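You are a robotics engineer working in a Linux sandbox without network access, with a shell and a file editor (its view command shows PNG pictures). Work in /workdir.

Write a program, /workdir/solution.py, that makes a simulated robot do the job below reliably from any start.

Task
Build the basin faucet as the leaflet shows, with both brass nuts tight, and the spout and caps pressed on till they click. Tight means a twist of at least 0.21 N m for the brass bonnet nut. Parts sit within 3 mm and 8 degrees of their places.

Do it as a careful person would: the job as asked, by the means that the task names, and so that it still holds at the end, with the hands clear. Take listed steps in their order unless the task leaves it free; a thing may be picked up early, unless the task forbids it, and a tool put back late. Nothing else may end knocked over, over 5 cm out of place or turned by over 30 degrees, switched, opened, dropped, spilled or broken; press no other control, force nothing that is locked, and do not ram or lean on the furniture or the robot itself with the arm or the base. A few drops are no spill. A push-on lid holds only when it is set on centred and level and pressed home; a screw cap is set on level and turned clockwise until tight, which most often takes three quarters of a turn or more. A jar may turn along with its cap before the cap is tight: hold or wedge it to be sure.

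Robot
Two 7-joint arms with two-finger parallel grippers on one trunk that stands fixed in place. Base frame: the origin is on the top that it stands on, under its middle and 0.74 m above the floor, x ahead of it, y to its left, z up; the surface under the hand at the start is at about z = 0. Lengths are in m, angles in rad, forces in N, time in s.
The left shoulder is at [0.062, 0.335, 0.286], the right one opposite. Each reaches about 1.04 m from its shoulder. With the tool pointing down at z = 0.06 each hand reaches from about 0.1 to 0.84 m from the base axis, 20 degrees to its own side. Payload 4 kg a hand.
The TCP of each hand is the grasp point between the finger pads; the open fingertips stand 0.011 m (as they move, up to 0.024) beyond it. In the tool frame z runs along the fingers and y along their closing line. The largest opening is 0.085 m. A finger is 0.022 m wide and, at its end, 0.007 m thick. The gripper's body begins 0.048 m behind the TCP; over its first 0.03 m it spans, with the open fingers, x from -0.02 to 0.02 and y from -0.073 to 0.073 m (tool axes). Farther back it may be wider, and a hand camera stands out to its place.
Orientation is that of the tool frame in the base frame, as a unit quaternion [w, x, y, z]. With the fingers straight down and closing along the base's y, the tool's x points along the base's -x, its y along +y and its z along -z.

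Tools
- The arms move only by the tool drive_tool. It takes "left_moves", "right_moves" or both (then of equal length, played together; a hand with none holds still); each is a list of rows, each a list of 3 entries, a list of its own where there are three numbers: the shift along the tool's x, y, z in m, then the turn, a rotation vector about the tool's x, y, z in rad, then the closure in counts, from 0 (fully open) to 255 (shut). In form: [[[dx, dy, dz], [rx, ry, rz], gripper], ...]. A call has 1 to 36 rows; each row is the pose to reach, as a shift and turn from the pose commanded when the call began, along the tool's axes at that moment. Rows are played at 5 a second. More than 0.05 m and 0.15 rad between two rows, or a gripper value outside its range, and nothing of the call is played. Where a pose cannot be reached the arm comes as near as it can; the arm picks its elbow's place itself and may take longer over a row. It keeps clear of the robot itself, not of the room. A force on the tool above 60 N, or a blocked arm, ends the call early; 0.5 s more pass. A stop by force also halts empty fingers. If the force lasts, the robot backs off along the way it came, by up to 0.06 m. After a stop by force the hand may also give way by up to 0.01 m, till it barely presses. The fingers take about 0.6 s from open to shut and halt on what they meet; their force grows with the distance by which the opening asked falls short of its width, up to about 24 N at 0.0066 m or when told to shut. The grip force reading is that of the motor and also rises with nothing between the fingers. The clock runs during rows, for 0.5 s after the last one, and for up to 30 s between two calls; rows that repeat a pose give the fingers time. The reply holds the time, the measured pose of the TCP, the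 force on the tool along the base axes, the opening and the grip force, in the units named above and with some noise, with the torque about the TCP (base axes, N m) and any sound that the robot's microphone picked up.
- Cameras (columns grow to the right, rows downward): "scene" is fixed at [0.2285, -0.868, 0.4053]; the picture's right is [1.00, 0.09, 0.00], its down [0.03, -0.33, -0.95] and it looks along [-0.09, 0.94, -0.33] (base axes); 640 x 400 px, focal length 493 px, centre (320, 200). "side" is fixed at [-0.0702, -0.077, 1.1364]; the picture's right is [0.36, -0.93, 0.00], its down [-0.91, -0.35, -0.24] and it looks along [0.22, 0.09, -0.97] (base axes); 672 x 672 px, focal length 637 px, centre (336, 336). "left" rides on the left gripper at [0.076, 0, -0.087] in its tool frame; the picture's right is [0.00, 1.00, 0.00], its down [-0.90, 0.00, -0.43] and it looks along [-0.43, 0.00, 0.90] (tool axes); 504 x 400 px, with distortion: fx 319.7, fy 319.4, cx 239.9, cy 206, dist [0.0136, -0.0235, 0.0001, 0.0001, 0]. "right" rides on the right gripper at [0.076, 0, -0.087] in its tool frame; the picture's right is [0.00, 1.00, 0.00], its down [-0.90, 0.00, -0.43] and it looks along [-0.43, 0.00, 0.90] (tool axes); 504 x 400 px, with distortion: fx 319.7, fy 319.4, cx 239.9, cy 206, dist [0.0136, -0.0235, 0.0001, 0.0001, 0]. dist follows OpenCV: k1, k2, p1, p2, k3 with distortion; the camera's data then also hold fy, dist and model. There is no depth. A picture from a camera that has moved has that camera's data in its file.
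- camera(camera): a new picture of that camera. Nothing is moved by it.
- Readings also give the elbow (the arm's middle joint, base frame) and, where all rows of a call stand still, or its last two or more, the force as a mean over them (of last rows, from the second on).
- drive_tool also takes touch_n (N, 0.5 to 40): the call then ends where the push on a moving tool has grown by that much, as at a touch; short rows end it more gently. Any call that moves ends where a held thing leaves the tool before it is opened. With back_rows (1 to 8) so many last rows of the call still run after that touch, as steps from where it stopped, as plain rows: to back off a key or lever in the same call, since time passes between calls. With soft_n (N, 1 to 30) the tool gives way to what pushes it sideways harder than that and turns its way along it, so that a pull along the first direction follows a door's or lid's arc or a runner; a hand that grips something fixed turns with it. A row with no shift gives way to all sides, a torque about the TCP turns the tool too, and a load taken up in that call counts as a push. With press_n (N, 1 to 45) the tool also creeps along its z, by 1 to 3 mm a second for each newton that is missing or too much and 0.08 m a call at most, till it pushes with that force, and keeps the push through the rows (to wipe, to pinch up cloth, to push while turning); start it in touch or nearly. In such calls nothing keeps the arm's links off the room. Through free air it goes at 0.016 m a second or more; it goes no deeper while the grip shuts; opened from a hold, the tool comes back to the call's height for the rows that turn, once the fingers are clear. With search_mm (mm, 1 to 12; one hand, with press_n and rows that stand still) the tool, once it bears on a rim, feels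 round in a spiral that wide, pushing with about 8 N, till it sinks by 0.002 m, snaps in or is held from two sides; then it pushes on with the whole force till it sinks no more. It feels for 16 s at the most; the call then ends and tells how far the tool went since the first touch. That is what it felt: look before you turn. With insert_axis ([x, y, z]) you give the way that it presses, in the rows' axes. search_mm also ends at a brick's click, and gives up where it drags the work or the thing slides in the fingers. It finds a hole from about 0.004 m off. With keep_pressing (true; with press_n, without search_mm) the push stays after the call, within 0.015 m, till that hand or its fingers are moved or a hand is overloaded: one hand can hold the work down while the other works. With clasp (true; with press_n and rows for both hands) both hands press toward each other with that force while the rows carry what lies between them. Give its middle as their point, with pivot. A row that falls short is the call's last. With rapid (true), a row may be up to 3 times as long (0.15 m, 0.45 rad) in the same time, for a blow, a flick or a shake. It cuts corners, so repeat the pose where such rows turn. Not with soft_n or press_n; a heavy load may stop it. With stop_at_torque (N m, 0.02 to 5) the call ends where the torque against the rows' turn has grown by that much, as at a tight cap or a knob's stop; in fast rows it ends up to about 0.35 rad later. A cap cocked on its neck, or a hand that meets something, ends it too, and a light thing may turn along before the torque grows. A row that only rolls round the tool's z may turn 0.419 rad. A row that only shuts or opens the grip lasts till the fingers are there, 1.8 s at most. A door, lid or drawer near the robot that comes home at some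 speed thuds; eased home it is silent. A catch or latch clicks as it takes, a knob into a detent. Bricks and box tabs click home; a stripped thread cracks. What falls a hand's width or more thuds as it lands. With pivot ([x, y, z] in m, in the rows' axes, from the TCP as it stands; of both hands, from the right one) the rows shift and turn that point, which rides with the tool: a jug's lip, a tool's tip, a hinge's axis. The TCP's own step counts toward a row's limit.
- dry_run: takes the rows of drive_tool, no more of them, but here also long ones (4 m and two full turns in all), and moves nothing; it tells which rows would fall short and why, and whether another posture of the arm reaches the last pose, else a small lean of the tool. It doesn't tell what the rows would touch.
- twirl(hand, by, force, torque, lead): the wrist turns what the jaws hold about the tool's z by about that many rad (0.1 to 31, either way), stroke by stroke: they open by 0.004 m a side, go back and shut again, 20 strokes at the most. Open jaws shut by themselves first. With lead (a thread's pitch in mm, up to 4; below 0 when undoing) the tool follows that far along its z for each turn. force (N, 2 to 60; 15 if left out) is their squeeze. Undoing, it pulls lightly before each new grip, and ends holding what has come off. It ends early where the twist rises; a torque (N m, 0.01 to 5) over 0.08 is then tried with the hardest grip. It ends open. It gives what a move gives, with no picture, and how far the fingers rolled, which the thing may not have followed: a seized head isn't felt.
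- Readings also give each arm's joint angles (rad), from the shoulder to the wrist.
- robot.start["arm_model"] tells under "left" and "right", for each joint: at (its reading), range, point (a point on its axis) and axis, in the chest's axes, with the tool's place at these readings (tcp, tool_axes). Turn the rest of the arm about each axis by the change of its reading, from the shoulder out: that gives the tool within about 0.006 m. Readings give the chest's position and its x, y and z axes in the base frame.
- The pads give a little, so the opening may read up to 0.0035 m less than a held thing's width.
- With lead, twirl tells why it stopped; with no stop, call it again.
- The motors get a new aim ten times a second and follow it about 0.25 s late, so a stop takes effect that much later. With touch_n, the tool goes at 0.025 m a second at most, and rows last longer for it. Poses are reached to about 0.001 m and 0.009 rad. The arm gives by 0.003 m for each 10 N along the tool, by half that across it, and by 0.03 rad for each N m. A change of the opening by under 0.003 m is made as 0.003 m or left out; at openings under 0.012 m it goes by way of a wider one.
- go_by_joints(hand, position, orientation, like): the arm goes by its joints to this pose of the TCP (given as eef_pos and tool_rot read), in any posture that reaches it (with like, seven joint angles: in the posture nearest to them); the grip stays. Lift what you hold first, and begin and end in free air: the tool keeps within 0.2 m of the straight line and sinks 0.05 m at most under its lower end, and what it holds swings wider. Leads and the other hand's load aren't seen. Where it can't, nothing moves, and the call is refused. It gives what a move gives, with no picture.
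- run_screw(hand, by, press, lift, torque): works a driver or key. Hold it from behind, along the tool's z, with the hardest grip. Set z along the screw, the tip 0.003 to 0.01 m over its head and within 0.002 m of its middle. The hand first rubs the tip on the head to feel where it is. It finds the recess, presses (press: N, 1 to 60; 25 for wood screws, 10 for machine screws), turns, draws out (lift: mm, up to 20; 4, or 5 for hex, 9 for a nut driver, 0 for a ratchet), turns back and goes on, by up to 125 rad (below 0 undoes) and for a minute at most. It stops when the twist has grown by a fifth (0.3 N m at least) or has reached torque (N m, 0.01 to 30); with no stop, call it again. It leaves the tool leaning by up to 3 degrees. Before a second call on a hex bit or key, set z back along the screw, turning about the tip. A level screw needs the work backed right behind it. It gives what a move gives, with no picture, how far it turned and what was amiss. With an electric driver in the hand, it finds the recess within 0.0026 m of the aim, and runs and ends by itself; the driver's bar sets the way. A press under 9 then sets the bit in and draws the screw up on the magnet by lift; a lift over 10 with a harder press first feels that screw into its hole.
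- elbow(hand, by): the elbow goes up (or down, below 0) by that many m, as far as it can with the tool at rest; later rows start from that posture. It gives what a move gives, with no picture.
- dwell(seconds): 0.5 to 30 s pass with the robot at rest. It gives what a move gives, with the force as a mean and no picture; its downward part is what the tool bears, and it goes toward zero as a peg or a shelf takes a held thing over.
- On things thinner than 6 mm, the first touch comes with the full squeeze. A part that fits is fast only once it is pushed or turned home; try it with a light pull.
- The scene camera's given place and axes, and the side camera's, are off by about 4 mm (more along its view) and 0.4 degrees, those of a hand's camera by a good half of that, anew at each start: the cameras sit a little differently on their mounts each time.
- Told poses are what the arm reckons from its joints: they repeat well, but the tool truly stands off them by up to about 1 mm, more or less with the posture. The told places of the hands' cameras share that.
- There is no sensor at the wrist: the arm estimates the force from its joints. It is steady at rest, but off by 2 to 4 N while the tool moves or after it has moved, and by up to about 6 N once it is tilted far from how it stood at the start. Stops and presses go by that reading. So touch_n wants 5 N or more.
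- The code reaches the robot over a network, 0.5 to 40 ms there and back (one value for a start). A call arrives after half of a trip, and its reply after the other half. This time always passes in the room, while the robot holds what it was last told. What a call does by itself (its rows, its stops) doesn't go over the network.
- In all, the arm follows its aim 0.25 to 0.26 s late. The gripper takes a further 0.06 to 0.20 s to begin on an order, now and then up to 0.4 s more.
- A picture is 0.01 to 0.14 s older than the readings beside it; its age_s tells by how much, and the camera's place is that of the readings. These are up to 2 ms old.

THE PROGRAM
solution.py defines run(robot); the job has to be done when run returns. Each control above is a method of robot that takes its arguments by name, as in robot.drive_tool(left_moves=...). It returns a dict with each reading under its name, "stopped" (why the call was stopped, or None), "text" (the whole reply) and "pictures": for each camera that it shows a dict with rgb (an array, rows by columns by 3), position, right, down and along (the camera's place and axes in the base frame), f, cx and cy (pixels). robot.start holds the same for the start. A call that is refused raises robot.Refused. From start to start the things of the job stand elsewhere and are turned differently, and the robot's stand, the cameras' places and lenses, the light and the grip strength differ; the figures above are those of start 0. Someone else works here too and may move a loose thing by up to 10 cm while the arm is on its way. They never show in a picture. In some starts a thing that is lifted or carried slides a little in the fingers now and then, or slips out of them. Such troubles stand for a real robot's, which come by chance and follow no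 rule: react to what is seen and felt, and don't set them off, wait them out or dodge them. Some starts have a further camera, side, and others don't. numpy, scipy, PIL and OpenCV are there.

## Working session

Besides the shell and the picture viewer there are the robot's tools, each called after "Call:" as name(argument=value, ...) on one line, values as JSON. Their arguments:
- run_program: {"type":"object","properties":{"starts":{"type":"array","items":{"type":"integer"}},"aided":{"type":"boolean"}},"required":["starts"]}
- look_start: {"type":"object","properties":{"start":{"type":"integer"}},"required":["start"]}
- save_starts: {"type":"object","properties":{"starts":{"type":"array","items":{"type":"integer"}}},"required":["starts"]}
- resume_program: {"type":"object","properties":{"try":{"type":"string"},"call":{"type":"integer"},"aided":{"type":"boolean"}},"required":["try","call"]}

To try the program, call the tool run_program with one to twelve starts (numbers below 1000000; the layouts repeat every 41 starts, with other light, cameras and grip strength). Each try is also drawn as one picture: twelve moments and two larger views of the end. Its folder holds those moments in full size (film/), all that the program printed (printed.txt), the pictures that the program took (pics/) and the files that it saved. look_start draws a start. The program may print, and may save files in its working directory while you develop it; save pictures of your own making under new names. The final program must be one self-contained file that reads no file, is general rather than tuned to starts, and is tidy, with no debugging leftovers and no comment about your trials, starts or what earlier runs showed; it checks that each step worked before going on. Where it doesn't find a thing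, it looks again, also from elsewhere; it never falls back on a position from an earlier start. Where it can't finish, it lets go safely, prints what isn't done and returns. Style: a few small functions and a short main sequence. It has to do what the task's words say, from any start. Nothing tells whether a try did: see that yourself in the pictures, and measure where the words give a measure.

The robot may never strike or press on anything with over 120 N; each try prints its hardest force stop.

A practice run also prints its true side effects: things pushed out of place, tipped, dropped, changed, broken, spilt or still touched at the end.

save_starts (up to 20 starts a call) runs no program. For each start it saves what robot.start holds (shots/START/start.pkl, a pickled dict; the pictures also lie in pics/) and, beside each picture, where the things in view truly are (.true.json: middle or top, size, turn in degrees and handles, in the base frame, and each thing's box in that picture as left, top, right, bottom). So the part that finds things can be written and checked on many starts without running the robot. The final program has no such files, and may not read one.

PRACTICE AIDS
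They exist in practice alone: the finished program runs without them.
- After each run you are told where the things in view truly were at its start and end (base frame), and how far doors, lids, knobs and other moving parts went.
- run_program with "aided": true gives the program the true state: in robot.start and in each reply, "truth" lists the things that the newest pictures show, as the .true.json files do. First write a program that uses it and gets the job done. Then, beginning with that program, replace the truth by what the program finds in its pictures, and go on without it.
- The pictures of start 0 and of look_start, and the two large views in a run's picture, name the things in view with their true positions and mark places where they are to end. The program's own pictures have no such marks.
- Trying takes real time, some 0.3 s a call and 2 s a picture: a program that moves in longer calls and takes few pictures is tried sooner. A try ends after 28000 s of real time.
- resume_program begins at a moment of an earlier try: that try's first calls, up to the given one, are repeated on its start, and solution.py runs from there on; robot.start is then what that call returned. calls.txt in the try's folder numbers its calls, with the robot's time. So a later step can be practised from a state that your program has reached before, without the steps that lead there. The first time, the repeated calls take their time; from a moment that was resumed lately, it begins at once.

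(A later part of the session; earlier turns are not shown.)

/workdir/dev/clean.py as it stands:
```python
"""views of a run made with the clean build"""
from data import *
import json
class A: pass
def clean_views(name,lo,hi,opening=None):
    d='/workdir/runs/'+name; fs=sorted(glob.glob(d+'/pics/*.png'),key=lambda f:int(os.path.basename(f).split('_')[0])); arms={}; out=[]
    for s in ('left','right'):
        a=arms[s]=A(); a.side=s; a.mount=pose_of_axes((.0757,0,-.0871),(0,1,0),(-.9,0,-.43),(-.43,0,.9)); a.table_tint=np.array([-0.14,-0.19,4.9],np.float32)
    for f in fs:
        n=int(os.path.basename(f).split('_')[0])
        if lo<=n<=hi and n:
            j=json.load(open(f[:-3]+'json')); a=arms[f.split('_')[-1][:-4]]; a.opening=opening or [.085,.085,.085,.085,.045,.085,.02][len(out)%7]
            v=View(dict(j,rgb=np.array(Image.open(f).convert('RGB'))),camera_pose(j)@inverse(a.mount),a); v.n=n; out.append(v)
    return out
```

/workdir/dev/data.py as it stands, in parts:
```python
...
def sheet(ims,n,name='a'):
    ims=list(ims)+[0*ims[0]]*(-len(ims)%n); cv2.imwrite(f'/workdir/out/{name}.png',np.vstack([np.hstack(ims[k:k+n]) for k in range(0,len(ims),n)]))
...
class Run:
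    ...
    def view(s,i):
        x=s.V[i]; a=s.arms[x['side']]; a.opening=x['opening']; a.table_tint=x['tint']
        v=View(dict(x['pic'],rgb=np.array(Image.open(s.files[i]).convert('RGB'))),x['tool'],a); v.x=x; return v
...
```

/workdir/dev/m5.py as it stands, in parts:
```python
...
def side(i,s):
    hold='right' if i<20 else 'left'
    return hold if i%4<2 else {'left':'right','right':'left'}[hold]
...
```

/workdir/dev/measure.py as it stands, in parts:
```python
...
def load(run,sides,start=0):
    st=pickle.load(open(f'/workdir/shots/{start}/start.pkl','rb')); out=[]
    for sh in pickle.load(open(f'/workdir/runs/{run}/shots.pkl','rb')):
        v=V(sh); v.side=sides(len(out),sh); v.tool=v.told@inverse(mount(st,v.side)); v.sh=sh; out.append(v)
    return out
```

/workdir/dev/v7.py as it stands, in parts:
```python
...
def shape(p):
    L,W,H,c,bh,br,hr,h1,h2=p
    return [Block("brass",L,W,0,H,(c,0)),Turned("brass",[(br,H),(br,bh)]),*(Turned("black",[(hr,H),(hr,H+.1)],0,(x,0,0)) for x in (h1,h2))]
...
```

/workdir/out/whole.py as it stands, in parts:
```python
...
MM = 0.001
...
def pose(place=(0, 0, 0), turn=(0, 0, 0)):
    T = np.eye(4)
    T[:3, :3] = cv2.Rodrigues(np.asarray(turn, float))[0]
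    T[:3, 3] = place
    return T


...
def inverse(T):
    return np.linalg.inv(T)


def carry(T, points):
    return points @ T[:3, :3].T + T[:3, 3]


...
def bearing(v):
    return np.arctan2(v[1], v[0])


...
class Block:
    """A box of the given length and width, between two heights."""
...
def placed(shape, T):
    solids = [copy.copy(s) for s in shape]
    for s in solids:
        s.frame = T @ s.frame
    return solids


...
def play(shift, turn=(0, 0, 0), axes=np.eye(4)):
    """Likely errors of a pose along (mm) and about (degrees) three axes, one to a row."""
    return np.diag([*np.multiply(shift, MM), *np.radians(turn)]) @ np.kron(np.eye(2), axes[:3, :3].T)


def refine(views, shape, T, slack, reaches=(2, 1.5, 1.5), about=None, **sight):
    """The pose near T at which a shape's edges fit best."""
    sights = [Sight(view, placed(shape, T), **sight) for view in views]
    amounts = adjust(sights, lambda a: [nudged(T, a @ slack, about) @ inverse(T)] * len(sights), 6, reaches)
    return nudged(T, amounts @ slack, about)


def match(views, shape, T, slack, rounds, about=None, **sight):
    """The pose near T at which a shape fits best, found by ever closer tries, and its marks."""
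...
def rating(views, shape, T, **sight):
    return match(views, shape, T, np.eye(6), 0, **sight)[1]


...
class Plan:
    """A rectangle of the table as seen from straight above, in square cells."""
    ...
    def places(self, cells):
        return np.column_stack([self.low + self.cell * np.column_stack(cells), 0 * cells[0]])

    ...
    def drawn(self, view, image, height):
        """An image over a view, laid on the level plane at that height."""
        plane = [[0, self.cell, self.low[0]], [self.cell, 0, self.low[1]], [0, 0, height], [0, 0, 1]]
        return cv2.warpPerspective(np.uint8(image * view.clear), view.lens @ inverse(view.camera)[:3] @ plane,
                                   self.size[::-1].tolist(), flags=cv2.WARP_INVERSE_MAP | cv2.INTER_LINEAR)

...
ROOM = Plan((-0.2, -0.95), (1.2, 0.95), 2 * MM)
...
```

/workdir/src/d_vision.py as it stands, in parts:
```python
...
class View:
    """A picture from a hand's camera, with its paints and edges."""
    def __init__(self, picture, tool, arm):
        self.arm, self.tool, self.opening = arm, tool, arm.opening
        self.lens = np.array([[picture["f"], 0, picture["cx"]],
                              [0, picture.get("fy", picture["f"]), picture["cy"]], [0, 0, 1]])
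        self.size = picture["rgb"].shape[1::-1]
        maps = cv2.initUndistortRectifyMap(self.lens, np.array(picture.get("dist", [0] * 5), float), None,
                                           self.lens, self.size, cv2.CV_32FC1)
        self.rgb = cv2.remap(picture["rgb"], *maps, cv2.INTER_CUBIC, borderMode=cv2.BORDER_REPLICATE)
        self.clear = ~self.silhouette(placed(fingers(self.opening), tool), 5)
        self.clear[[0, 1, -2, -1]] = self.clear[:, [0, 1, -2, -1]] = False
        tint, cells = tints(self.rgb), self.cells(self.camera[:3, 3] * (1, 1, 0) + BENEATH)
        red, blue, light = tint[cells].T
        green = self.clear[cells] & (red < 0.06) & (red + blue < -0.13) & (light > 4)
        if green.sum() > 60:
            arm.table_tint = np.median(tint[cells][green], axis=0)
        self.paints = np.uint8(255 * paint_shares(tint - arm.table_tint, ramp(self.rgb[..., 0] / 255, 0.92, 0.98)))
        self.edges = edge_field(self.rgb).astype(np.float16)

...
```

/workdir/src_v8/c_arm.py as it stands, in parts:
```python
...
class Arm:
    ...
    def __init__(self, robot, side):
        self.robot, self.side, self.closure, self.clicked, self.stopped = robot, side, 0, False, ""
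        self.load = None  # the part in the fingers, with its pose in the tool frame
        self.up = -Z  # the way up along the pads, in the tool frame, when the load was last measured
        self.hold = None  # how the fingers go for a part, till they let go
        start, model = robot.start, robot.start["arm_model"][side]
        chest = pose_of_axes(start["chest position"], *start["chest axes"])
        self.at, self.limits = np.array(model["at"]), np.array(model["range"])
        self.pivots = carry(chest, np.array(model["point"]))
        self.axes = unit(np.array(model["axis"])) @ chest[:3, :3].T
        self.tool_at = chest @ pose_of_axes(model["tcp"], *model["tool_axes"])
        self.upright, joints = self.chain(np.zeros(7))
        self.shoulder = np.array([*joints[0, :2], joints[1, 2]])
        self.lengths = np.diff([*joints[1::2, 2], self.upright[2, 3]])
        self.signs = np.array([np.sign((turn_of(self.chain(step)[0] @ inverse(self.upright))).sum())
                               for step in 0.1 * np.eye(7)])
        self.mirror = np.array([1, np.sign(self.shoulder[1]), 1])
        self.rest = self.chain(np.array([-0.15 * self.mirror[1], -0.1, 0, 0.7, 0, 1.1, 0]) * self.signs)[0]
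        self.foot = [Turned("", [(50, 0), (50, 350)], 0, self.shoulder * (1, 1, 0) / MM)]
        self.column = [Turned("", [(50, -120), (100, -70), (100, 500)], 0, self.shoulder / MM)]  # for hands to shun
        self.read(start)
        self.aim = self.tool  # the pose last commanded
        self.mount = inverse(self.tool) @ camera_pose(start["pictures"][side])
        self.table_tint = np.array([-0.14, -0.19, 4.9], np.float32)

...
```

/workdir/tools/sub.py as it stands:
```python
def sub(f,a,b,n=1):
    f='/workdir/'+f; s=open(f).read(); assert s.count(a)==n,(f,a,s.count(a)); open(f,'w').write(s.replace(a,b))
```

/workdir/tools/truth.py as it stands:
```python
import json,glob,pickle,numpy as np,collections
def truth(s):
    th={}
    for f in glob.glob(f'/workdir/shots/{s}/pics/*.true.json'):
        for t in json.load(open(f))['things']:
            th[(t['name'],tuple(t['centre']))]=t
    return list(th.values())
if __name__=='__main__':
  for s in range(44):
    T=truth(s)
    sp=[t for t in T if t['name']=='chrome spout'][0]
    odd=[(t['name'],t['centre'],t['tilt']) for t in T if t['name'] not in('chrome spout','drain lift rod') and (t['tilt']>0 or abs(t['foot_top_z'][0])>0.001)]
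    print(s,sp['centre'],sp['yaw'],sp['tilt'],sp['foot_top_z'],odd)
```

View /workdir/out/a.png

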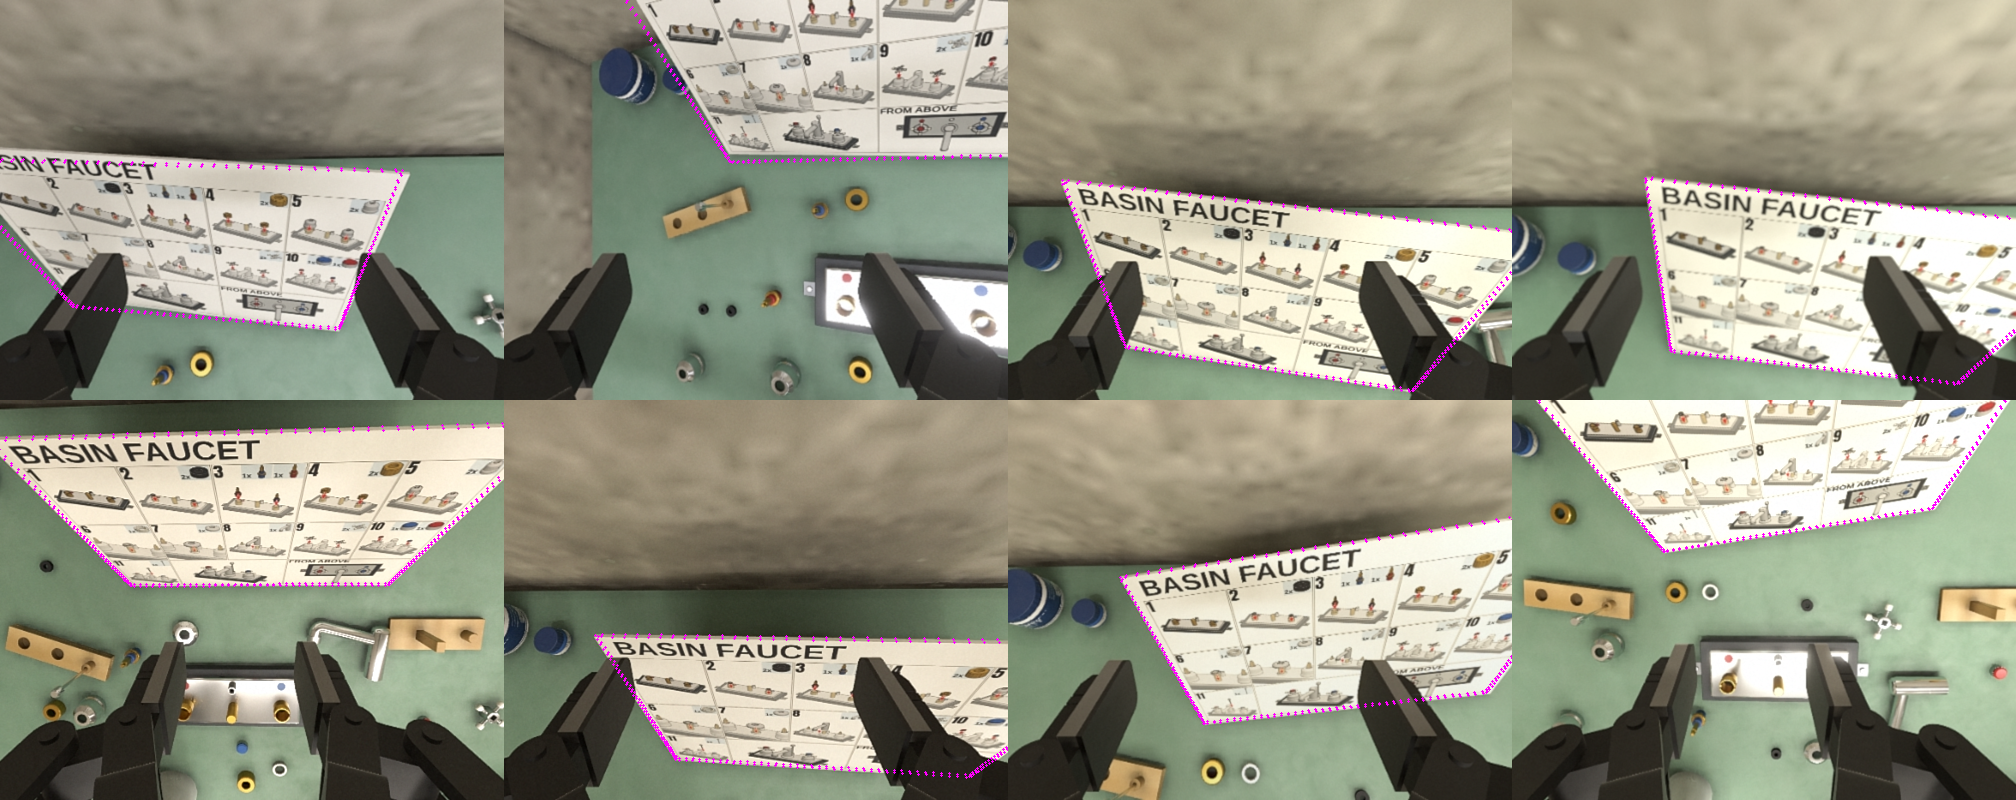

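```bash
cd /workdir; cp -r src src_v9; cd dev; cat > l7.py <<'E'
from data import *
from clean import clean_views
LEAFLET = placed([Block("chrome", 302, 420, -4, 0, (151, 0))], pose(4.5 * MM * Z, -1.052 * Y))
def table_seen(views,height): return np.max([ROOM.drawn(view, view.paints[..., 0], height) for view in views], axis=0)
def find_leaflet(views, body):
    table, window, fits = np.float32(table_seen(views, 0)>150), Plan((-0.24,) * 2, np.full(2, 0.24), ROOM.cell), []
    cells = window.places(np.indices(window.size).reshape(2, -1))
    for yaw in bearing(-body[:3, 0]) + np.radians(range(-30, 31, 2)):
        x, y, _ = carry(pose(turn=-yaw * Z), cells).T / MM
        under, before, beside = (x > 0) & (x < 50) & (abs(y) < 210), (abs(x + 8) < 8) & (abs(y) < 210), (abs(x-10) < 15) & (abs(abs(y) - 220) < 10)
        fit = cv2.filter2D(table, -1, (before / before.sum() + beside / beside.sum() - 3 * under / under.sum()).reshape(window.size))
        fits.append((fit.max(), pose(ROOM.places(np.nonzero(fit == fit.max()))[0], yaw * Z)))
    f,T0 = max(fits, key=lambda fit: fit[0])
    T = match(views, LEAFLET, T0, play((6, 10, 0), (0, 0, 2), T0), 6)[0]
    T = refine(views, LEAFLET, T, play((2, 2, 0), (0, 0, 0.5)))
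    return f,T0,T,rating(views, LEAFLET, T)
if __name__=='__main__':
  for name in sys.argv[1:]:
    R=Run(name); idx=[i for i,x in enumerate(R.V) if x['stack'][-1:]==['survey'] or 'survey' in x['stack']]
    groups=[]
    for i in idx:
        if groups and i==groups[-1][-1]+1 and len(groups[-1])<(14 if len(groups)>1 else 22): groups[-1].append(i)
        else: groups.append([i])
    out=[]
    for g in groups[:3]:
        vs=[R.view(i) for i in g[:14]]; t=time.time(); f,T0,T,m=find_leaflet(vs,R.body); d=inverse(T)@T0
        out.append('%.2f (%.0f %.0f %.1f) d(%.0f %.0f %.1f) e%.2f'%(f,*T[:2,3]*1e3,np.degrees(bearing(T[:3,0])),*d[:2,3]*1e3,np.degrees(bearing(d[:3,0])),m[0]))
    print(name[:3],name[9:],' | '.join(out),'%.1fs'%(time.time()-t),flush=True)
E
ls -d ../runs/02[6-9]_* | xargs -n1 basename > /tmp/all.txt; (head -24 /tmp/all.txt | OMP_NUM_THREADS=1 xargs python l7.py > /tmp/o1.txt 2>&1 &) ; tail -24 /tmp/all.txt | OMP_NUM_THREADS=1 xargs python l7.py > /tmp/o2.txt 2>&1; sleep 20; cat /tmp/o1.txt /tmp/o2.txt | cut -c1-170
```

```text
026 136 1.72 (413 -179 -84.8) d(2 -4 0.8) e0.77 | 1.60 (413 -179 -84.7) d(1 -11 0.6) e0.75 | 1.60 (413 -179 -84.7) d(2 -6 0.7) e0.75 2.2s
026 137 1.72 (481 -173 -91.7) d(0 5 -0.3) e0.75 | 1.69 (481 -173 -91.6) d(1 3 -0.4) e0.74 1.7s
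026 138 1.82 (538 -181 -4.1) d(-0 1 -0.0) e0.62 | 1.78 (538 -180 -4.2) d(0 -0 0.1) e0.56 | 1.81 (538 -181 -4.0) d(-0 -1 -0.1) e0.59 2.0s
026 139 1.01 (1163 -790 6.1) d(5 -3 -0.1) e0.00 1.4s
026 140 1.81 (456 168 -0.2) d(-0 -0 0.2) e0.74 | 1.68 (461 171 -1.2) d(-1 7 -0.7) e0.70 2.2s
026 141 1.85 (546 143 -3.5) d(0 3 -0.5) e0.75 | 1.78 (545 143 -3.4) d(0 5 -0.6) e0.75 2.3s
026 142 1.80 (536 -137 2.9) d(-0 1 -0.9) e0.74 | 1.77 (536 -137 2.8) d(-2 1 -0.8) e0.73 | 1.79 (537 -137 2.9) d(-1 1 -1.0) e0.73 2.6s
026 143 1.71 (524 338 -4.5) d(-0 -0 0.5) e0.75 | 1.61 (524 338 -4.6) d(-2 -2 0.6) e0.75 1.6s
026 144 1.93 (525 18 -2.5) d(-1 0 0.5) e0.75 | 1.89 (524 18 -2.4) d(-2 0 0.5) e0.75 | 1.92 (524 18 -2.4) d(-0 0 0.4) e0.74 2.2s
026 145 1.78 (546 217 -1.6) d(-0 5 -0.4) e0.74 2.3s
026 146 1.90 (511 50 -0.8) d(3 0 0.7) e0.74 | 1.90 (511 50 -0.8) d(-1 0 0.7) e0.74 | 1.91 (511 50 -0.8) d(-1 0 0.7) e0.75 1.9s
026 147 1.82 (536 139 2.2) d(1 3 -0.2) e0.75 | 1.80 (535 139 2.3) d(-1 3 -0.3) e0.74 2.1s
027 148 1.89 (525 -58 -7.0) d(-1 0 1.0) e0.73 | 1.85 (524 -58 -6.9) d(-0 -2 0.9) e0.71 1.8s
027 149 1.82 (523 193 -4.1) d(-1 1 0.1) e0.76 | 1.76 (523 193 -4.2) d(-1 5 0.2) e0.76 1.9s
027 150 1.74 (554 -174 -92.7) d(2 0 0.7) e0.76 | 0.99 (493 -406 -101.7) d(4 4 -0.3) e0.00 2.1s
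027 151 1.85 (545 -108 -0.4) d(-1 -2 0.5) e0.75 | 1.78 (545 -109 -0.4) d(-3 -3 0.4) e0.74 2.2s
027 152 1.88 (439 -14 4.7) d(-1 0 -0.7) e0.73 | 1.86 (438 -14 4.7) d(-0 1 -0.8) e0.74 2.0s
027 153 1.87 (482 36 -8.8) d(2 0 0.8) e0.71 | 1.84 (482 36 -8.9) d(-0 -2 0.9) e0.73 1.9s
027 154 1.91 (505 73 -0.0) d(1 1 0.0) e0.74 | 1.91 (505 73 -0.1) d(-1 1 0.1) e0.71 2.0s
027 155 1.82 (539 117 5.1) d(1 1 0.9) e0.77 | 1.80 (539 116 5.1) d(-1 -0 0.9) e0.75 2.3s
027 156 1.72 (540 292 2.2) d(-1 6 -0.2) e0.74 | 1.66 (540 292 2.2) d(-2 2 -0.2) e0.74 1.6s
027 157 1.85 (503 60 0.2) d(1 -0 -0.1) e0.72 | 1.84 (503 60 0.2) d(-3 0 -0.2) e0.72 1.8s
027 158 1.73 (526 -181 -97.4) d(-0 -2 1.5) e0.73 | 1.69 (526 -181 -97.4) d(-1 4 -0.6) e0.75 2.3s
028 189 1.86 (525 -58 -7.0) d(1 -0 0.9) e0.75 | 1.73 (525 -58 -7.0) d(-2 -3 0.9) e0.74 | 1.87 (525 -58 -6.9) d(-1 -2 0.9) e0.74 1.9s
028 190 1.81 (523 193 -4.1) d(1 5 0.1) e0.75 2.8s
028 191 1.72 (553 -174 -92.7) d(2 -1 0.7) e0.74 1.8s
028 192 1.86 (545 -108 -0.4) d(-1 -2 0.4) e0.72 | 1.75 (545 -108 -0.4) d(-1 -2 0.4) e0.69 | 1.85 (545 -108 -0.3) d(-1 -2 0.3) e0.72 2.1s
028 193 1.91 (439 -14 4.7) d(-1 0 -0.7) e0.74 1.8s
028 194 1.89 (483 37 -8.8) d(1 2 0.8) e0.72 2.2s
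028 195 1.89 (505 73 -0.0) d(1 -1 0.1) e0.75 2.6s
028 196 1.83 (539 117 5.2) d(1 -1 0.8) e0.75 2.5s
028 197 1.73 (540 292 2.1) d(-2 6 -0.2) e0.75 | 1.69 (540 292 2.2) d(-2 -0 -0.3) e0.73 2.5s
028 198 1.87 (502 60 0.2) d(2 -0 -0.1) e0.75 | 1.83 (503 60 0.2) d(-1 -2 -0.2) e0.75 | 0.93 (257 108 0.4) d(-1 10 -0.4) e0.12 2.1s
028 199 1.73 (526 -181 -97.4) d(-0 -2 1.4) e0.73 | 1.71 (526 -180 -97.4) d(0 -2 1.4) e0.74 | 1.73 (526 -181 -97.4) d(-0 -2 1.4) e0.75 2.8s
028 200 1.82 (531 107 -3.1) d(-1 1 1.1) e0.73 | 1.79 (531 107 -3.1) d(-1 3 -0.9) e0.72 2.0s
029 127 1.88 (524 83 4.0) d(0 1 -0.0) e0.75 | 1.88 (524 83 3.9) d(-2 1 0.1) e0.72 2.5s
029 131 1.87 (533 113 6.2) d(-1 1 -0.2) e0.75 2.2s
029 132 1.89 (539 50 3.3) d(-1 1 0.7) e0.75 | 1.87 (538 49 3.2) d(-0 1 0.7) e0.74 | 1.86 (539 50 3.2) d(-1 0 0.7) e0.74 1.6s
029 136 1.72 (413 -180 -84.8) d(2 -4 0.7) e0.76 | 1.70 (413 -180 -84.8) d(0 -2 0.8) e0.74 | 1.73 (413 -179 -84.7) d(2 -4 0.7) e0.75 2.3s
029 138 1.82 (538 -181 -4.2) d(-0 1 0.0) e0.62 | 1.77 (537 -179 -4.0) d(-1 -7 -0.2) e0.60 1.6s
029 139 1.16 (1164 -801 -0.6) d(-4 -3 -1.3) e0.00 1.3s
029 192 1.85 (545 -108 -0.3) d(-1 -2 0.4) e0.71 | 1.79 (545 -108 -0.3) d(-1 -4 0.4) e0.71 | 1.85 (545 -108 -0.2) d(-1 -2 0.3) e0.70 2.3s
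029 201 1.86 (517 -23 0.9) d(1 -1 1.1) e0.75 2.5s
029 202 1.70 (523 348 -2.7) d(0 2 0.6) e0.75 2.1s
029 203 1.91 (477 -51 -7.4) d(1 -1 -0.6) e0.73 1.8s
029 204 1.92 (463 -81 -8.2) d(1 -1 0.3) e0.73 2.6s
029 205 1.86 (541 135 8.0) d(-0 3 0.0) e0.76 | 1.85 (541 135 8.0) d(-1 3 0.0) e0.75 1.7s
```

```bash
cd /workdir/dev; cat > l8.py <<'E'
from data import *
R=Run('029_start139'); vs=[R.view(i) for i in range(14)]
print(R.body[:3,3],np.degrees(bearing(R.body[:3,0])))
sheet([cv2.resize(v.rgb[:,:,::-1],None,fx=.6,fy=.6) for v in vs],5)
for name in ('027_start150','028_start198'):
    R=Run(name); print(name,[(i,x['stack']) for i,x in enumerate(R.V) if 'survey' in x['stack']][22:][::3], len(R.sv))
E
python l8.py
```

```text
[ 0.305 -0.14   0.   ] -179.96022648484362
027_start150 [(30, ['survey']), (33, ['survey']), (36, ['survey']), (39, ['survey']), (42, ['survey'])] 2
028_start198 [(24, ['survey']), (27, ['survey']), (30, ['survey']), (33, ['survey']), (36, ['survey']), (51, ['survey']), (54, ['survey']), (57, ['survey']), (60, ['survey'])] 3
```

View /workdir/out/a.png

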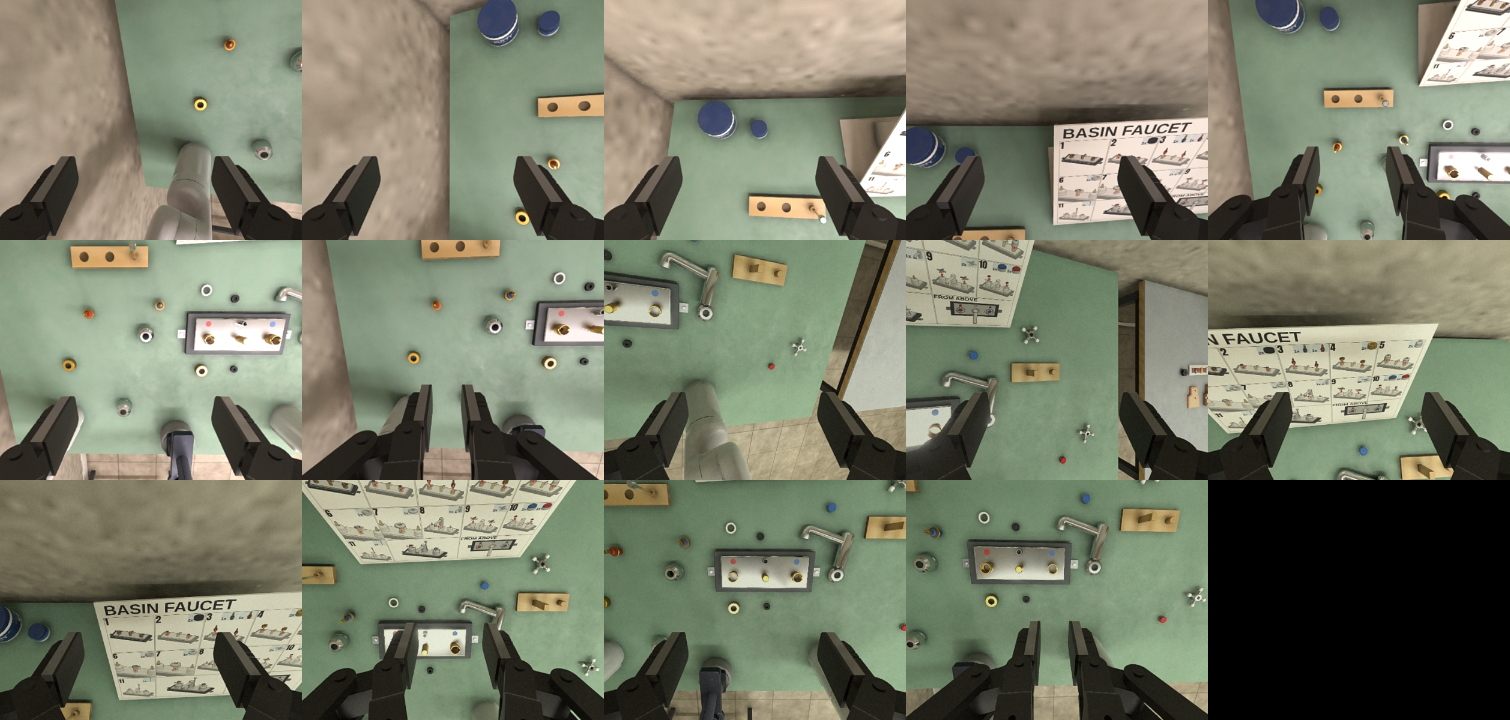

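```bash
cd /workdir/dev; cat > l8.py <<'E'
from l7 import *
R=Run('029_start139'); vs=[R.view(i) for i in range(14)]
print([np.round(v.x['tint'],2) for v in vs])
ims=[cv2.resize(cv2.cvtColor(v.paints[...,0].copy(),cv2.COLOR_GRAY2BGR),None,fx=.6,fy=.6) for v in vs]
t=cv2.cvtColor(table_seen(vs,0)[::-1,::-1].copy(),cv2.COLOR_GRAY2BGR)
ims.append(cv2.resize(t,ims[0].shape[1::-1]))
sheet(ims,5)
E
python l8.py
```

```text
[array([-0.11, -0.15,  5.01], dtype=float32), array([-0.11, -0.16,  5.  ], dtype=float32), array([-0.11, -0.16,  5.09], dtype=float32), array([-0.11, -0.17,  4.65], dtype=float32), array([-0.11, -0.16,  5.  ], dtype=float32), array([-0.1 , -0.14,  5.23], dtype=float32), array([-0.1 , -0.14,  5.09], dtype=float32), array([-0.16, -0.21,  4.9 ], dtype=float32), array([-0.16, -0.21,  4.8 ], dtype=float32), array([-0.04, -0.19,  5.01], dtype=float32), array([-0.04, -0.2 ,  4.85], dtype=float32), array([-0.15, -0.2 ,  4.91], dtype=float32), array([-0.17, -0.22,  4.79], dtype=float32), array([-0.16, -0.22,  4.84], dtype=float32)]
```

View /workdir/out/a.png

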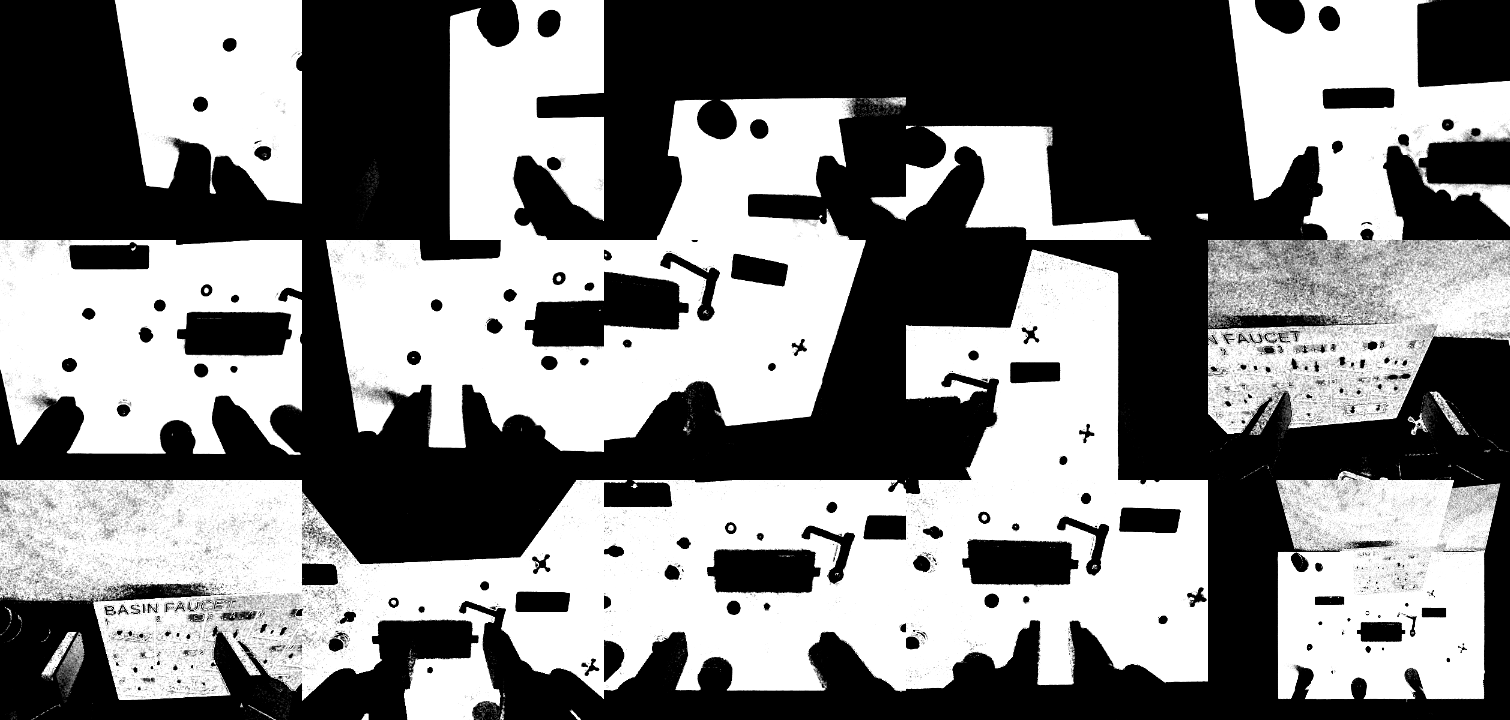

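```bash
cd /workdir/dev; cat > l9.py <<'E'
from data import *
rows=[]
for d in sorted(glob.glob('/workdir/runs/02[2-9]_*/views.pkl')):
    D=pickle.load(open(d,'rb')); name=d.split('/')[-2]
    for side in('left','right'):
        ix=[i for i,x in enumerate(D['views']) if x['side']==side]
        if not ix: continue
        t=np.array([D['views'][i]['tint'] for i in ix]); m=np.median(t,0); dev=t-m
        bad=[(ix[k],round(float(dev[k,0]),2),round(float(dev[k,1]),2)) for k in range(len(ix)) if abs(dev[k,0])>.04 or abs(dev[k,1])>.06]
        rows.append((*m,np.percentile(abs(dev[:,0]),95),np.percentile(abs(dev[:,1]),95)))
        if bad: print(name,side[0],m.round(2),len(bad),'/',len(ix),bad[:5])
rows=np.array(rows); print(len(rows)); print(np.percentile(rows,[0,2,50,98,100],axis=0))
E
python l9.py | cut -c1-170
```

```text
022_start116 r [-0.18 -0.17  4.81] 4 / 78 [(10, 0.19, 0.01), (101, 0.19, 0.0), (102, 0.05, -0.01), (147, 0.19, 0.01)]
022_start117 r [-0.15 -0.19  4.95] 1 / 87 [(8, 0.19, 0.0)]
022_start118 l [-0.18 -0.18  4.91] 10 / 75 [(2, 0.19, 0.0), (3, 0.18, 0.02), (69, 0.19, 0.0), (70, 0.19, 0.02), (86, 0.19, 0.0)]
023_start125 l [-0.15 -0.15  4.99] 2 / 117 [(34, 0.07, -0.04), (94, 0.05, -0.03)]
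023_start125 r [-0.16 -0.17  4.99] 2 / 106 [(41, 0.18, -0.0), (101, 0.18, -0.0)]
023_start127 l [-0.13 -0.16  4.87] 1 / 127 [(191, 0.05, -0.0)]
023_start128 r [-0.13 -0.21  4.99] 2 / 102 [(48, 0.12, -0.0), (163, 0.08, -0.0)]
023_start131 r [-0.16 -0.23  4.84] 2 / 119 [(140, 0.17, 0.07), (206, 0.17, 0.06)]
023_start135 l [-0.18 -0.17  5.08] 1 / 75 [(68, 0.18, -0.01)]
025_start19 r [-0.16 -0.19  4.96] 1 / 48 [(39, 0.17, -0.01)]
025_start21 l [-0.14 -0.21  4.95] 1 / 39 [(42, 0.18, -0.0)]
025_start21 r [-0.14 -0.17  5.06] 1 / 25 [(49, 0.05, -0.03)]
026_start139 r [-0.16 -0.22  4.8 ] 2 / 81 [(9, 0.13, 0.03), (10, 0.12, 0.02)]
027_start150 r [-0.09 -0.26  4.86] 1 / 61 [(37, 0.1, 0.1)]
027_start159 l [-0.14 -0.18  5.26] 1 / 33 [(36, 0.17, -0.01)]
027_start159 r [-0.15 -0.2   5.12] 1 / 60 [(43, 0.17, 0.0)]
028_start189 l [-0.16 -0.18  5.01] 1 / 112 [(77, 0.14, -0.01)]
028_start189 r [-0.15 -0.19  4.97] 1 / 85 [(84, 0.17, -0.01)]
028_start192 r [-0.14 -0.24  4.86] 2 / 60 [(115, 0.11, 0.02), (161, 0.09, 0.01)]
028_start193 l [-0.15 -0.19  5.04] 1 / 104 [(3, 0.19, -0.02)]
028_start193 r [-0.13 -0.2   4.88] 1 / 63 [(10, 0.17, -0.01)]
028_start198 l [-0.15 -0.2   4.92] 3 / 116 [(46, 0.05, 0.02), (47, 0.04, 0.02), (52, 0.16, 0.03)]
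028_start200 l [-0.18 -0.13  4.95] 1 / 96 [(135, 0.09, -0.01)]
029_start139 r [-0.16 -0.22  4.81] 2 / 72 [(9, 0.12, 0.03), (10, 0.12, 0.02)]
029_start192 r [-0.14 -0.24  4.84] 1 / 73 [(93, 0.09, 0.02)]
188
[[-0.211 -0.266  4.694  0.005  0.007]
 [-0.202 -0.26   4.761  0.007  0.01 ]
 [-0.135 -0.183  4.946  0.012  0.017]
 [-0.068 -0.121  5.121  0.021  0.029]
 [-0.018 -0.114  5.256  0.187  0.042]]
```

```bash
cd /workdir; python - <<'E'
import sys; sys.path.insert(0,'tools')
from sub import sub
sub('src/d_vision.py','''        green = self.clear[cells] & (red < 0.06) & (red + blue < -0.13) & (light > 4)
        if green.sum() > 60:
            arm.table_tint = np.median(tint[cells][green], axis=0)
''','''        green = self.clear[cells] & (red < arm.table_tint[0] + 0.08) & (red + blue < -0.13) & (light > 4)
        if green.sum() > 60:  # only the greenest cells count, for paper can look greenish too
            arm.table_tint = np.median(tint[cells][green & (red < np.sort(red[green])[60] + 0.09)], axis=0)
''')
sub('src/c_arm.py','np.array([-0.14, -0.19, 4.9], np.float32)','np.array([-0.02, -0.19, 4.9], np.float32)  # the least green that it may look')
E
cd dev; cat > l9.py <<'E'
from data import *
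for name in sys.argv[1:]:
    R=Run(name); old={s:[] for s in R.arms}; new={s:[] for s in R.arms}
    for i,x in enumerate(R.V):
        a=R.arms[x['side']]; a.opening=x['opening']
        View(dict(x['pic'],rgb=np.array(Image.open(R.files[i]).convert('RGB'))),x['tool'],a); old[a.side].append(x['tint']); new[a.side].append(a.table_tint)
    s=name
    for side in old:
        o,n=np.array(old[side]),np.array(new[side]); m=np.median(o,0)
        s+=' | %s %.2f old max %.2f new max %.3f %.3f light %.2f shift %s'%(side[0],m[0],abs(o-m)[:,0].max(),*abs(n-m)[:,:2].max(0),np.percentile(abs(n-o)[:,2],95),np.median(n-o,0)[:2].round(3))
    print(s,flush=True)
E
python - <<'E'
import pickle,glob,numpy as np
r=[]
for d in sorted(glob.glob('/workdir/runs/02[2-9]_*/views.pkl')):
    D=pickle.load(open(d,'rb'))
    for side in('left','right'):
        t=[x['tint'] for x in D['views'] if x['side']==side]
        if t: r.append((round(float(np.median(t,0)[0]),3),d.split('/')[-2]))
print(sorted(r)[-5:],sorted(r)[:3])
E
export OMP_NUM_THREADS=1; (python l9.py 022_start116 022_start117 022_start118 023_start125 023_start128 023_start131 > /tmp/o1.txt 2>&1 &); python l9.py 027_start150 028_start189 028_start192 028_start193 028_start198 029_start139 028_start200 > /tmp/o2.txt 2>&1; sleep 10; cat /tmp/o1.txt /tmp/o2.txt
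```

```text
[(-0.071, '027_start148'), (-0.058, '022_start114'), (-0.041, '024_start24'), (-0.04, '025_start24'), (-0.018, '028_start199')] [(-0.211, '024_start23'), (-0.21, '025_start23'), (-0.209, '023_start133')]
022_start116 | l -0.15 old max 0.01 new max 0.013 0.045 light 0.09 shift [-0.001  0.   ] | r -0.18 old max 0.19 new max 0.025 0.035 light 0.11 shift [-0.001 -0.001]
022_start117 | l -0.12 old max 0.02 new max 0.018 0.023 light 0.07 shift [-0.  0.] | r -0.15 old max 0.19 new max 0.016 0.030 light 0.08 shift [-0.002 -0.001]
022_start118 | l -0.18 old max 0.19 new max 0.015 0.030 light 0.09 shift [-0.002 -0.003] | r -0.08 old max 0.01 new max 0.013 0.029 light 0.09 shift [0.    0.001]
023_start125 | l -0.15 old max 0.07 new max 0.018 0.052 light 0.01 shift [-0. -0.] | r -0.16 old max 0.18 new max 0.015 0.038 light 0.02 shift [-0. -0.]
023_start128 | l -0.14 old max 0.02 new max 0.016 0.030 light 0.01 shift [-0.001 -0.   ] | r -0.13 old max 0.12 new max 0.023 0.039 light 0.02 shift [-0.001 -0.   ]
023_start131 | l -0.11 old max 0.03 new max 0.026 0.024 light 0.01 shift [-0.001 -0.001] | r -0.16 old max 0.17 new max 0.027 0.019 light 0.04 shift [-0.002 -0.002]
027_start150 | l -0.13 old max 0.01 new max 0.015 0.020 light 0.01 shift [-0.001 -0.   ] | r -0.09 old max 0.10 new max 0.013 0.021 light 0.01 shift [-0.001 -0.   ]
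028_start189 | l -0.16 old max 0.14 new max 0.016 0.024 light 0.02 shift [-0.001 -0.   ] | r -0.15 old max 0.17 new max 0.017 0.018 light 0.01 shift [-0.001 -0.   ]
028_start192 | l -0.09 old max 0.01 new max 0.015 0.023 light 0.01 shift [-0. -0.] | r -0.14 old max 0.11 new max 0.012 0.010 light 0.01 shift [-0.001 -0.001]
028_start193 | l -0.15 old max 0.19 new max 0.024 0.087 light 0.03 shift [-0.001 -0.001] | r -0.13 old max 0.17 new max 0.017 0.034 light 0.01 shift [-0.001 -0.001]
028_start198 | l -0.15 old max 0.16 new max 0.042 0.050 light 0.03 shift [-0.001 -0.001] | r -0.13 old max 0.01 new max 0.014 0.031 light 0.01 shift [-0.001 -0.   ]
029_start139 | l -0.11 old max 0.02 new max 0.018 0.028 light 0.00 shift [-0.  0.] | r -0.16 old max 0.12 new max 0.016 0.028 light 0.03 shift [-0.003 -0.003]
028_start200 | l -0.18 old max 0.09 new max 0.015 0.024 light 0.01 shift [-0.001 -0.   ] | r -0.13 old max 0.02 new max 0.023 0.022 light 0.01 shift [-0. -0.]
```

```bash
cd /workdir; python - <<'E'
import sys; sys.path.insert(0,'tools')
from sub import sub
sub('src/d_vision.py','(red < np.sort(red[green])[60] + 0.09)','(red < np.percentile(red[green], 15) + 0.08)')
E
cd dev; python - <<'E'
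import pickle,glob,numpy as np
r=[]
for d in sorted(glob.glob('/workdir/runs/02[2-9]_*/views.pkl')):
    D=pickle.load(open(d,'rb'))
    for side in('left','right'):
        t=[x['tint'] for x in D['views'] if x['side']==side]
        if t: r.append((round(float(np.median(t,0)[:2].sum()),3),d.split('/')[-2]))
print(sorted(r)[-5:],sorted(r)[:3])
E
export OMP_NUM_THREADS=1; (python l9.py 022_start116 022_start117 022_start118 023_start125 028_start199 023_start133 > /tmp/o1.txt 2>&1 &); python l9.py 027_start150 028_start189 028_start192 028_start193 028_start198 029_start139 > /tmp/o2.txt 2>&1; sleep 15; cat /tmp/o1.txt /tmp/o2.txt
```

```text
[(-0.264, '025_start14'), (-0.255, '026_start143'), (-0.245, '029_start139'), (-0.243, '026_start139'), (-0.231, '028_start199')] [(-0.391, '029_start131'), (-0.39, '023_start131'), (-0.384, '025_start17')]
022_start116 | l -0.15 old max 0.01 new max 0.013 0.045 light 0.09 shift [-0.001  0.   ] | r -0.18 old max 0.19 new max 0.025 0.035 light 0.11 shift [-0.001 -0.001]
022_start117 | l -0.12 old max 0.02 new max 0.018 0.023 light 0.07 shift [-0.  0.] | r -0.15 old max 0.19 new max 0.016 0.029 light 0.07 shift [-0.002 -0.001]
022_start118 | l -0.18 old max 0.19 new max 0.015 0.030 light 0.09 shift [-0.002 -0.003] | r -0.08 old max 0.01 new max 0.013 0.029 light 0.09 shift [0.    0.001]
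023_start125 | l -0.15 old max 0.07 new max 0.018 0.052 light 0.01 shift [-0. -0.] | r -0.16 old max 0.18 new max 0.015 0.038 light 0.02 shift [-0. -0.]
028_start199 | l -0.02 old max 0.02 new max 0.023 0.028 light 0.00 shift [-0.  0.] | r -0.14 old max 0.02 new max 0.015 0.024 light 0.01 shift [-0. -0.]
023_start133 | l -0.20 old max 0.03 new max 0.026 0.022 light 0.01 shift [-0.001 -0.   ] | r -0.21 old max 0.03 new max 0.027 0.019 light 0.02 shift [-0.001 -0.   ]
027_start150 | l -0.13 old max 0.01 new max 0.015 0.020 light 0.01 shift [-0.001 -0.   ] | r -0.09 old max 0.10 new max 0.013 0.021 light 0.01 shift [-0.001 -0.   ]
028_start189 | l -0.16 old max 0.14 new max 0.016 0.024 light 0.02 shift [-0.001 -0.   ] | r -0.15 old max 0.17 new max 0.017 0.018 light 0.01 shift [-0.001 -0.   ]
028_start192 | l -0.09 old max 0.01 new max 0.015 0.023 light 0.01 shift [-0. -0.] | r -0.14 old max 0.11 new max 0.012 0.010 light 0.01 shift [-0.001 -0.001]
028_start193 | l -0.15 old max 0.19 new max 0.024 0.087 light 0.03 shift [-0.001 -0.001] | r -0.13 old max 0.17 new max 0.017 0.034 light 0.01 shift [-0.001 -0.001]
028_start198 | l -0.15 old max 0.16 new max 0.039 0.050 light 0.03 shift [-0.001 -0.001] | r -0.13 old max 0.01 new max 0.014 0.031 light 0.01 shift [-0.001 -0.   ]
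029_start139 | l -0.11 old max 0.02 new max 0.018 0.028 light 0.00 shift [-0.  0.] | r -0.16 old max 0.12 new max 0.016 0.028 light 0.03 shift [-0.003 -0.003]
```

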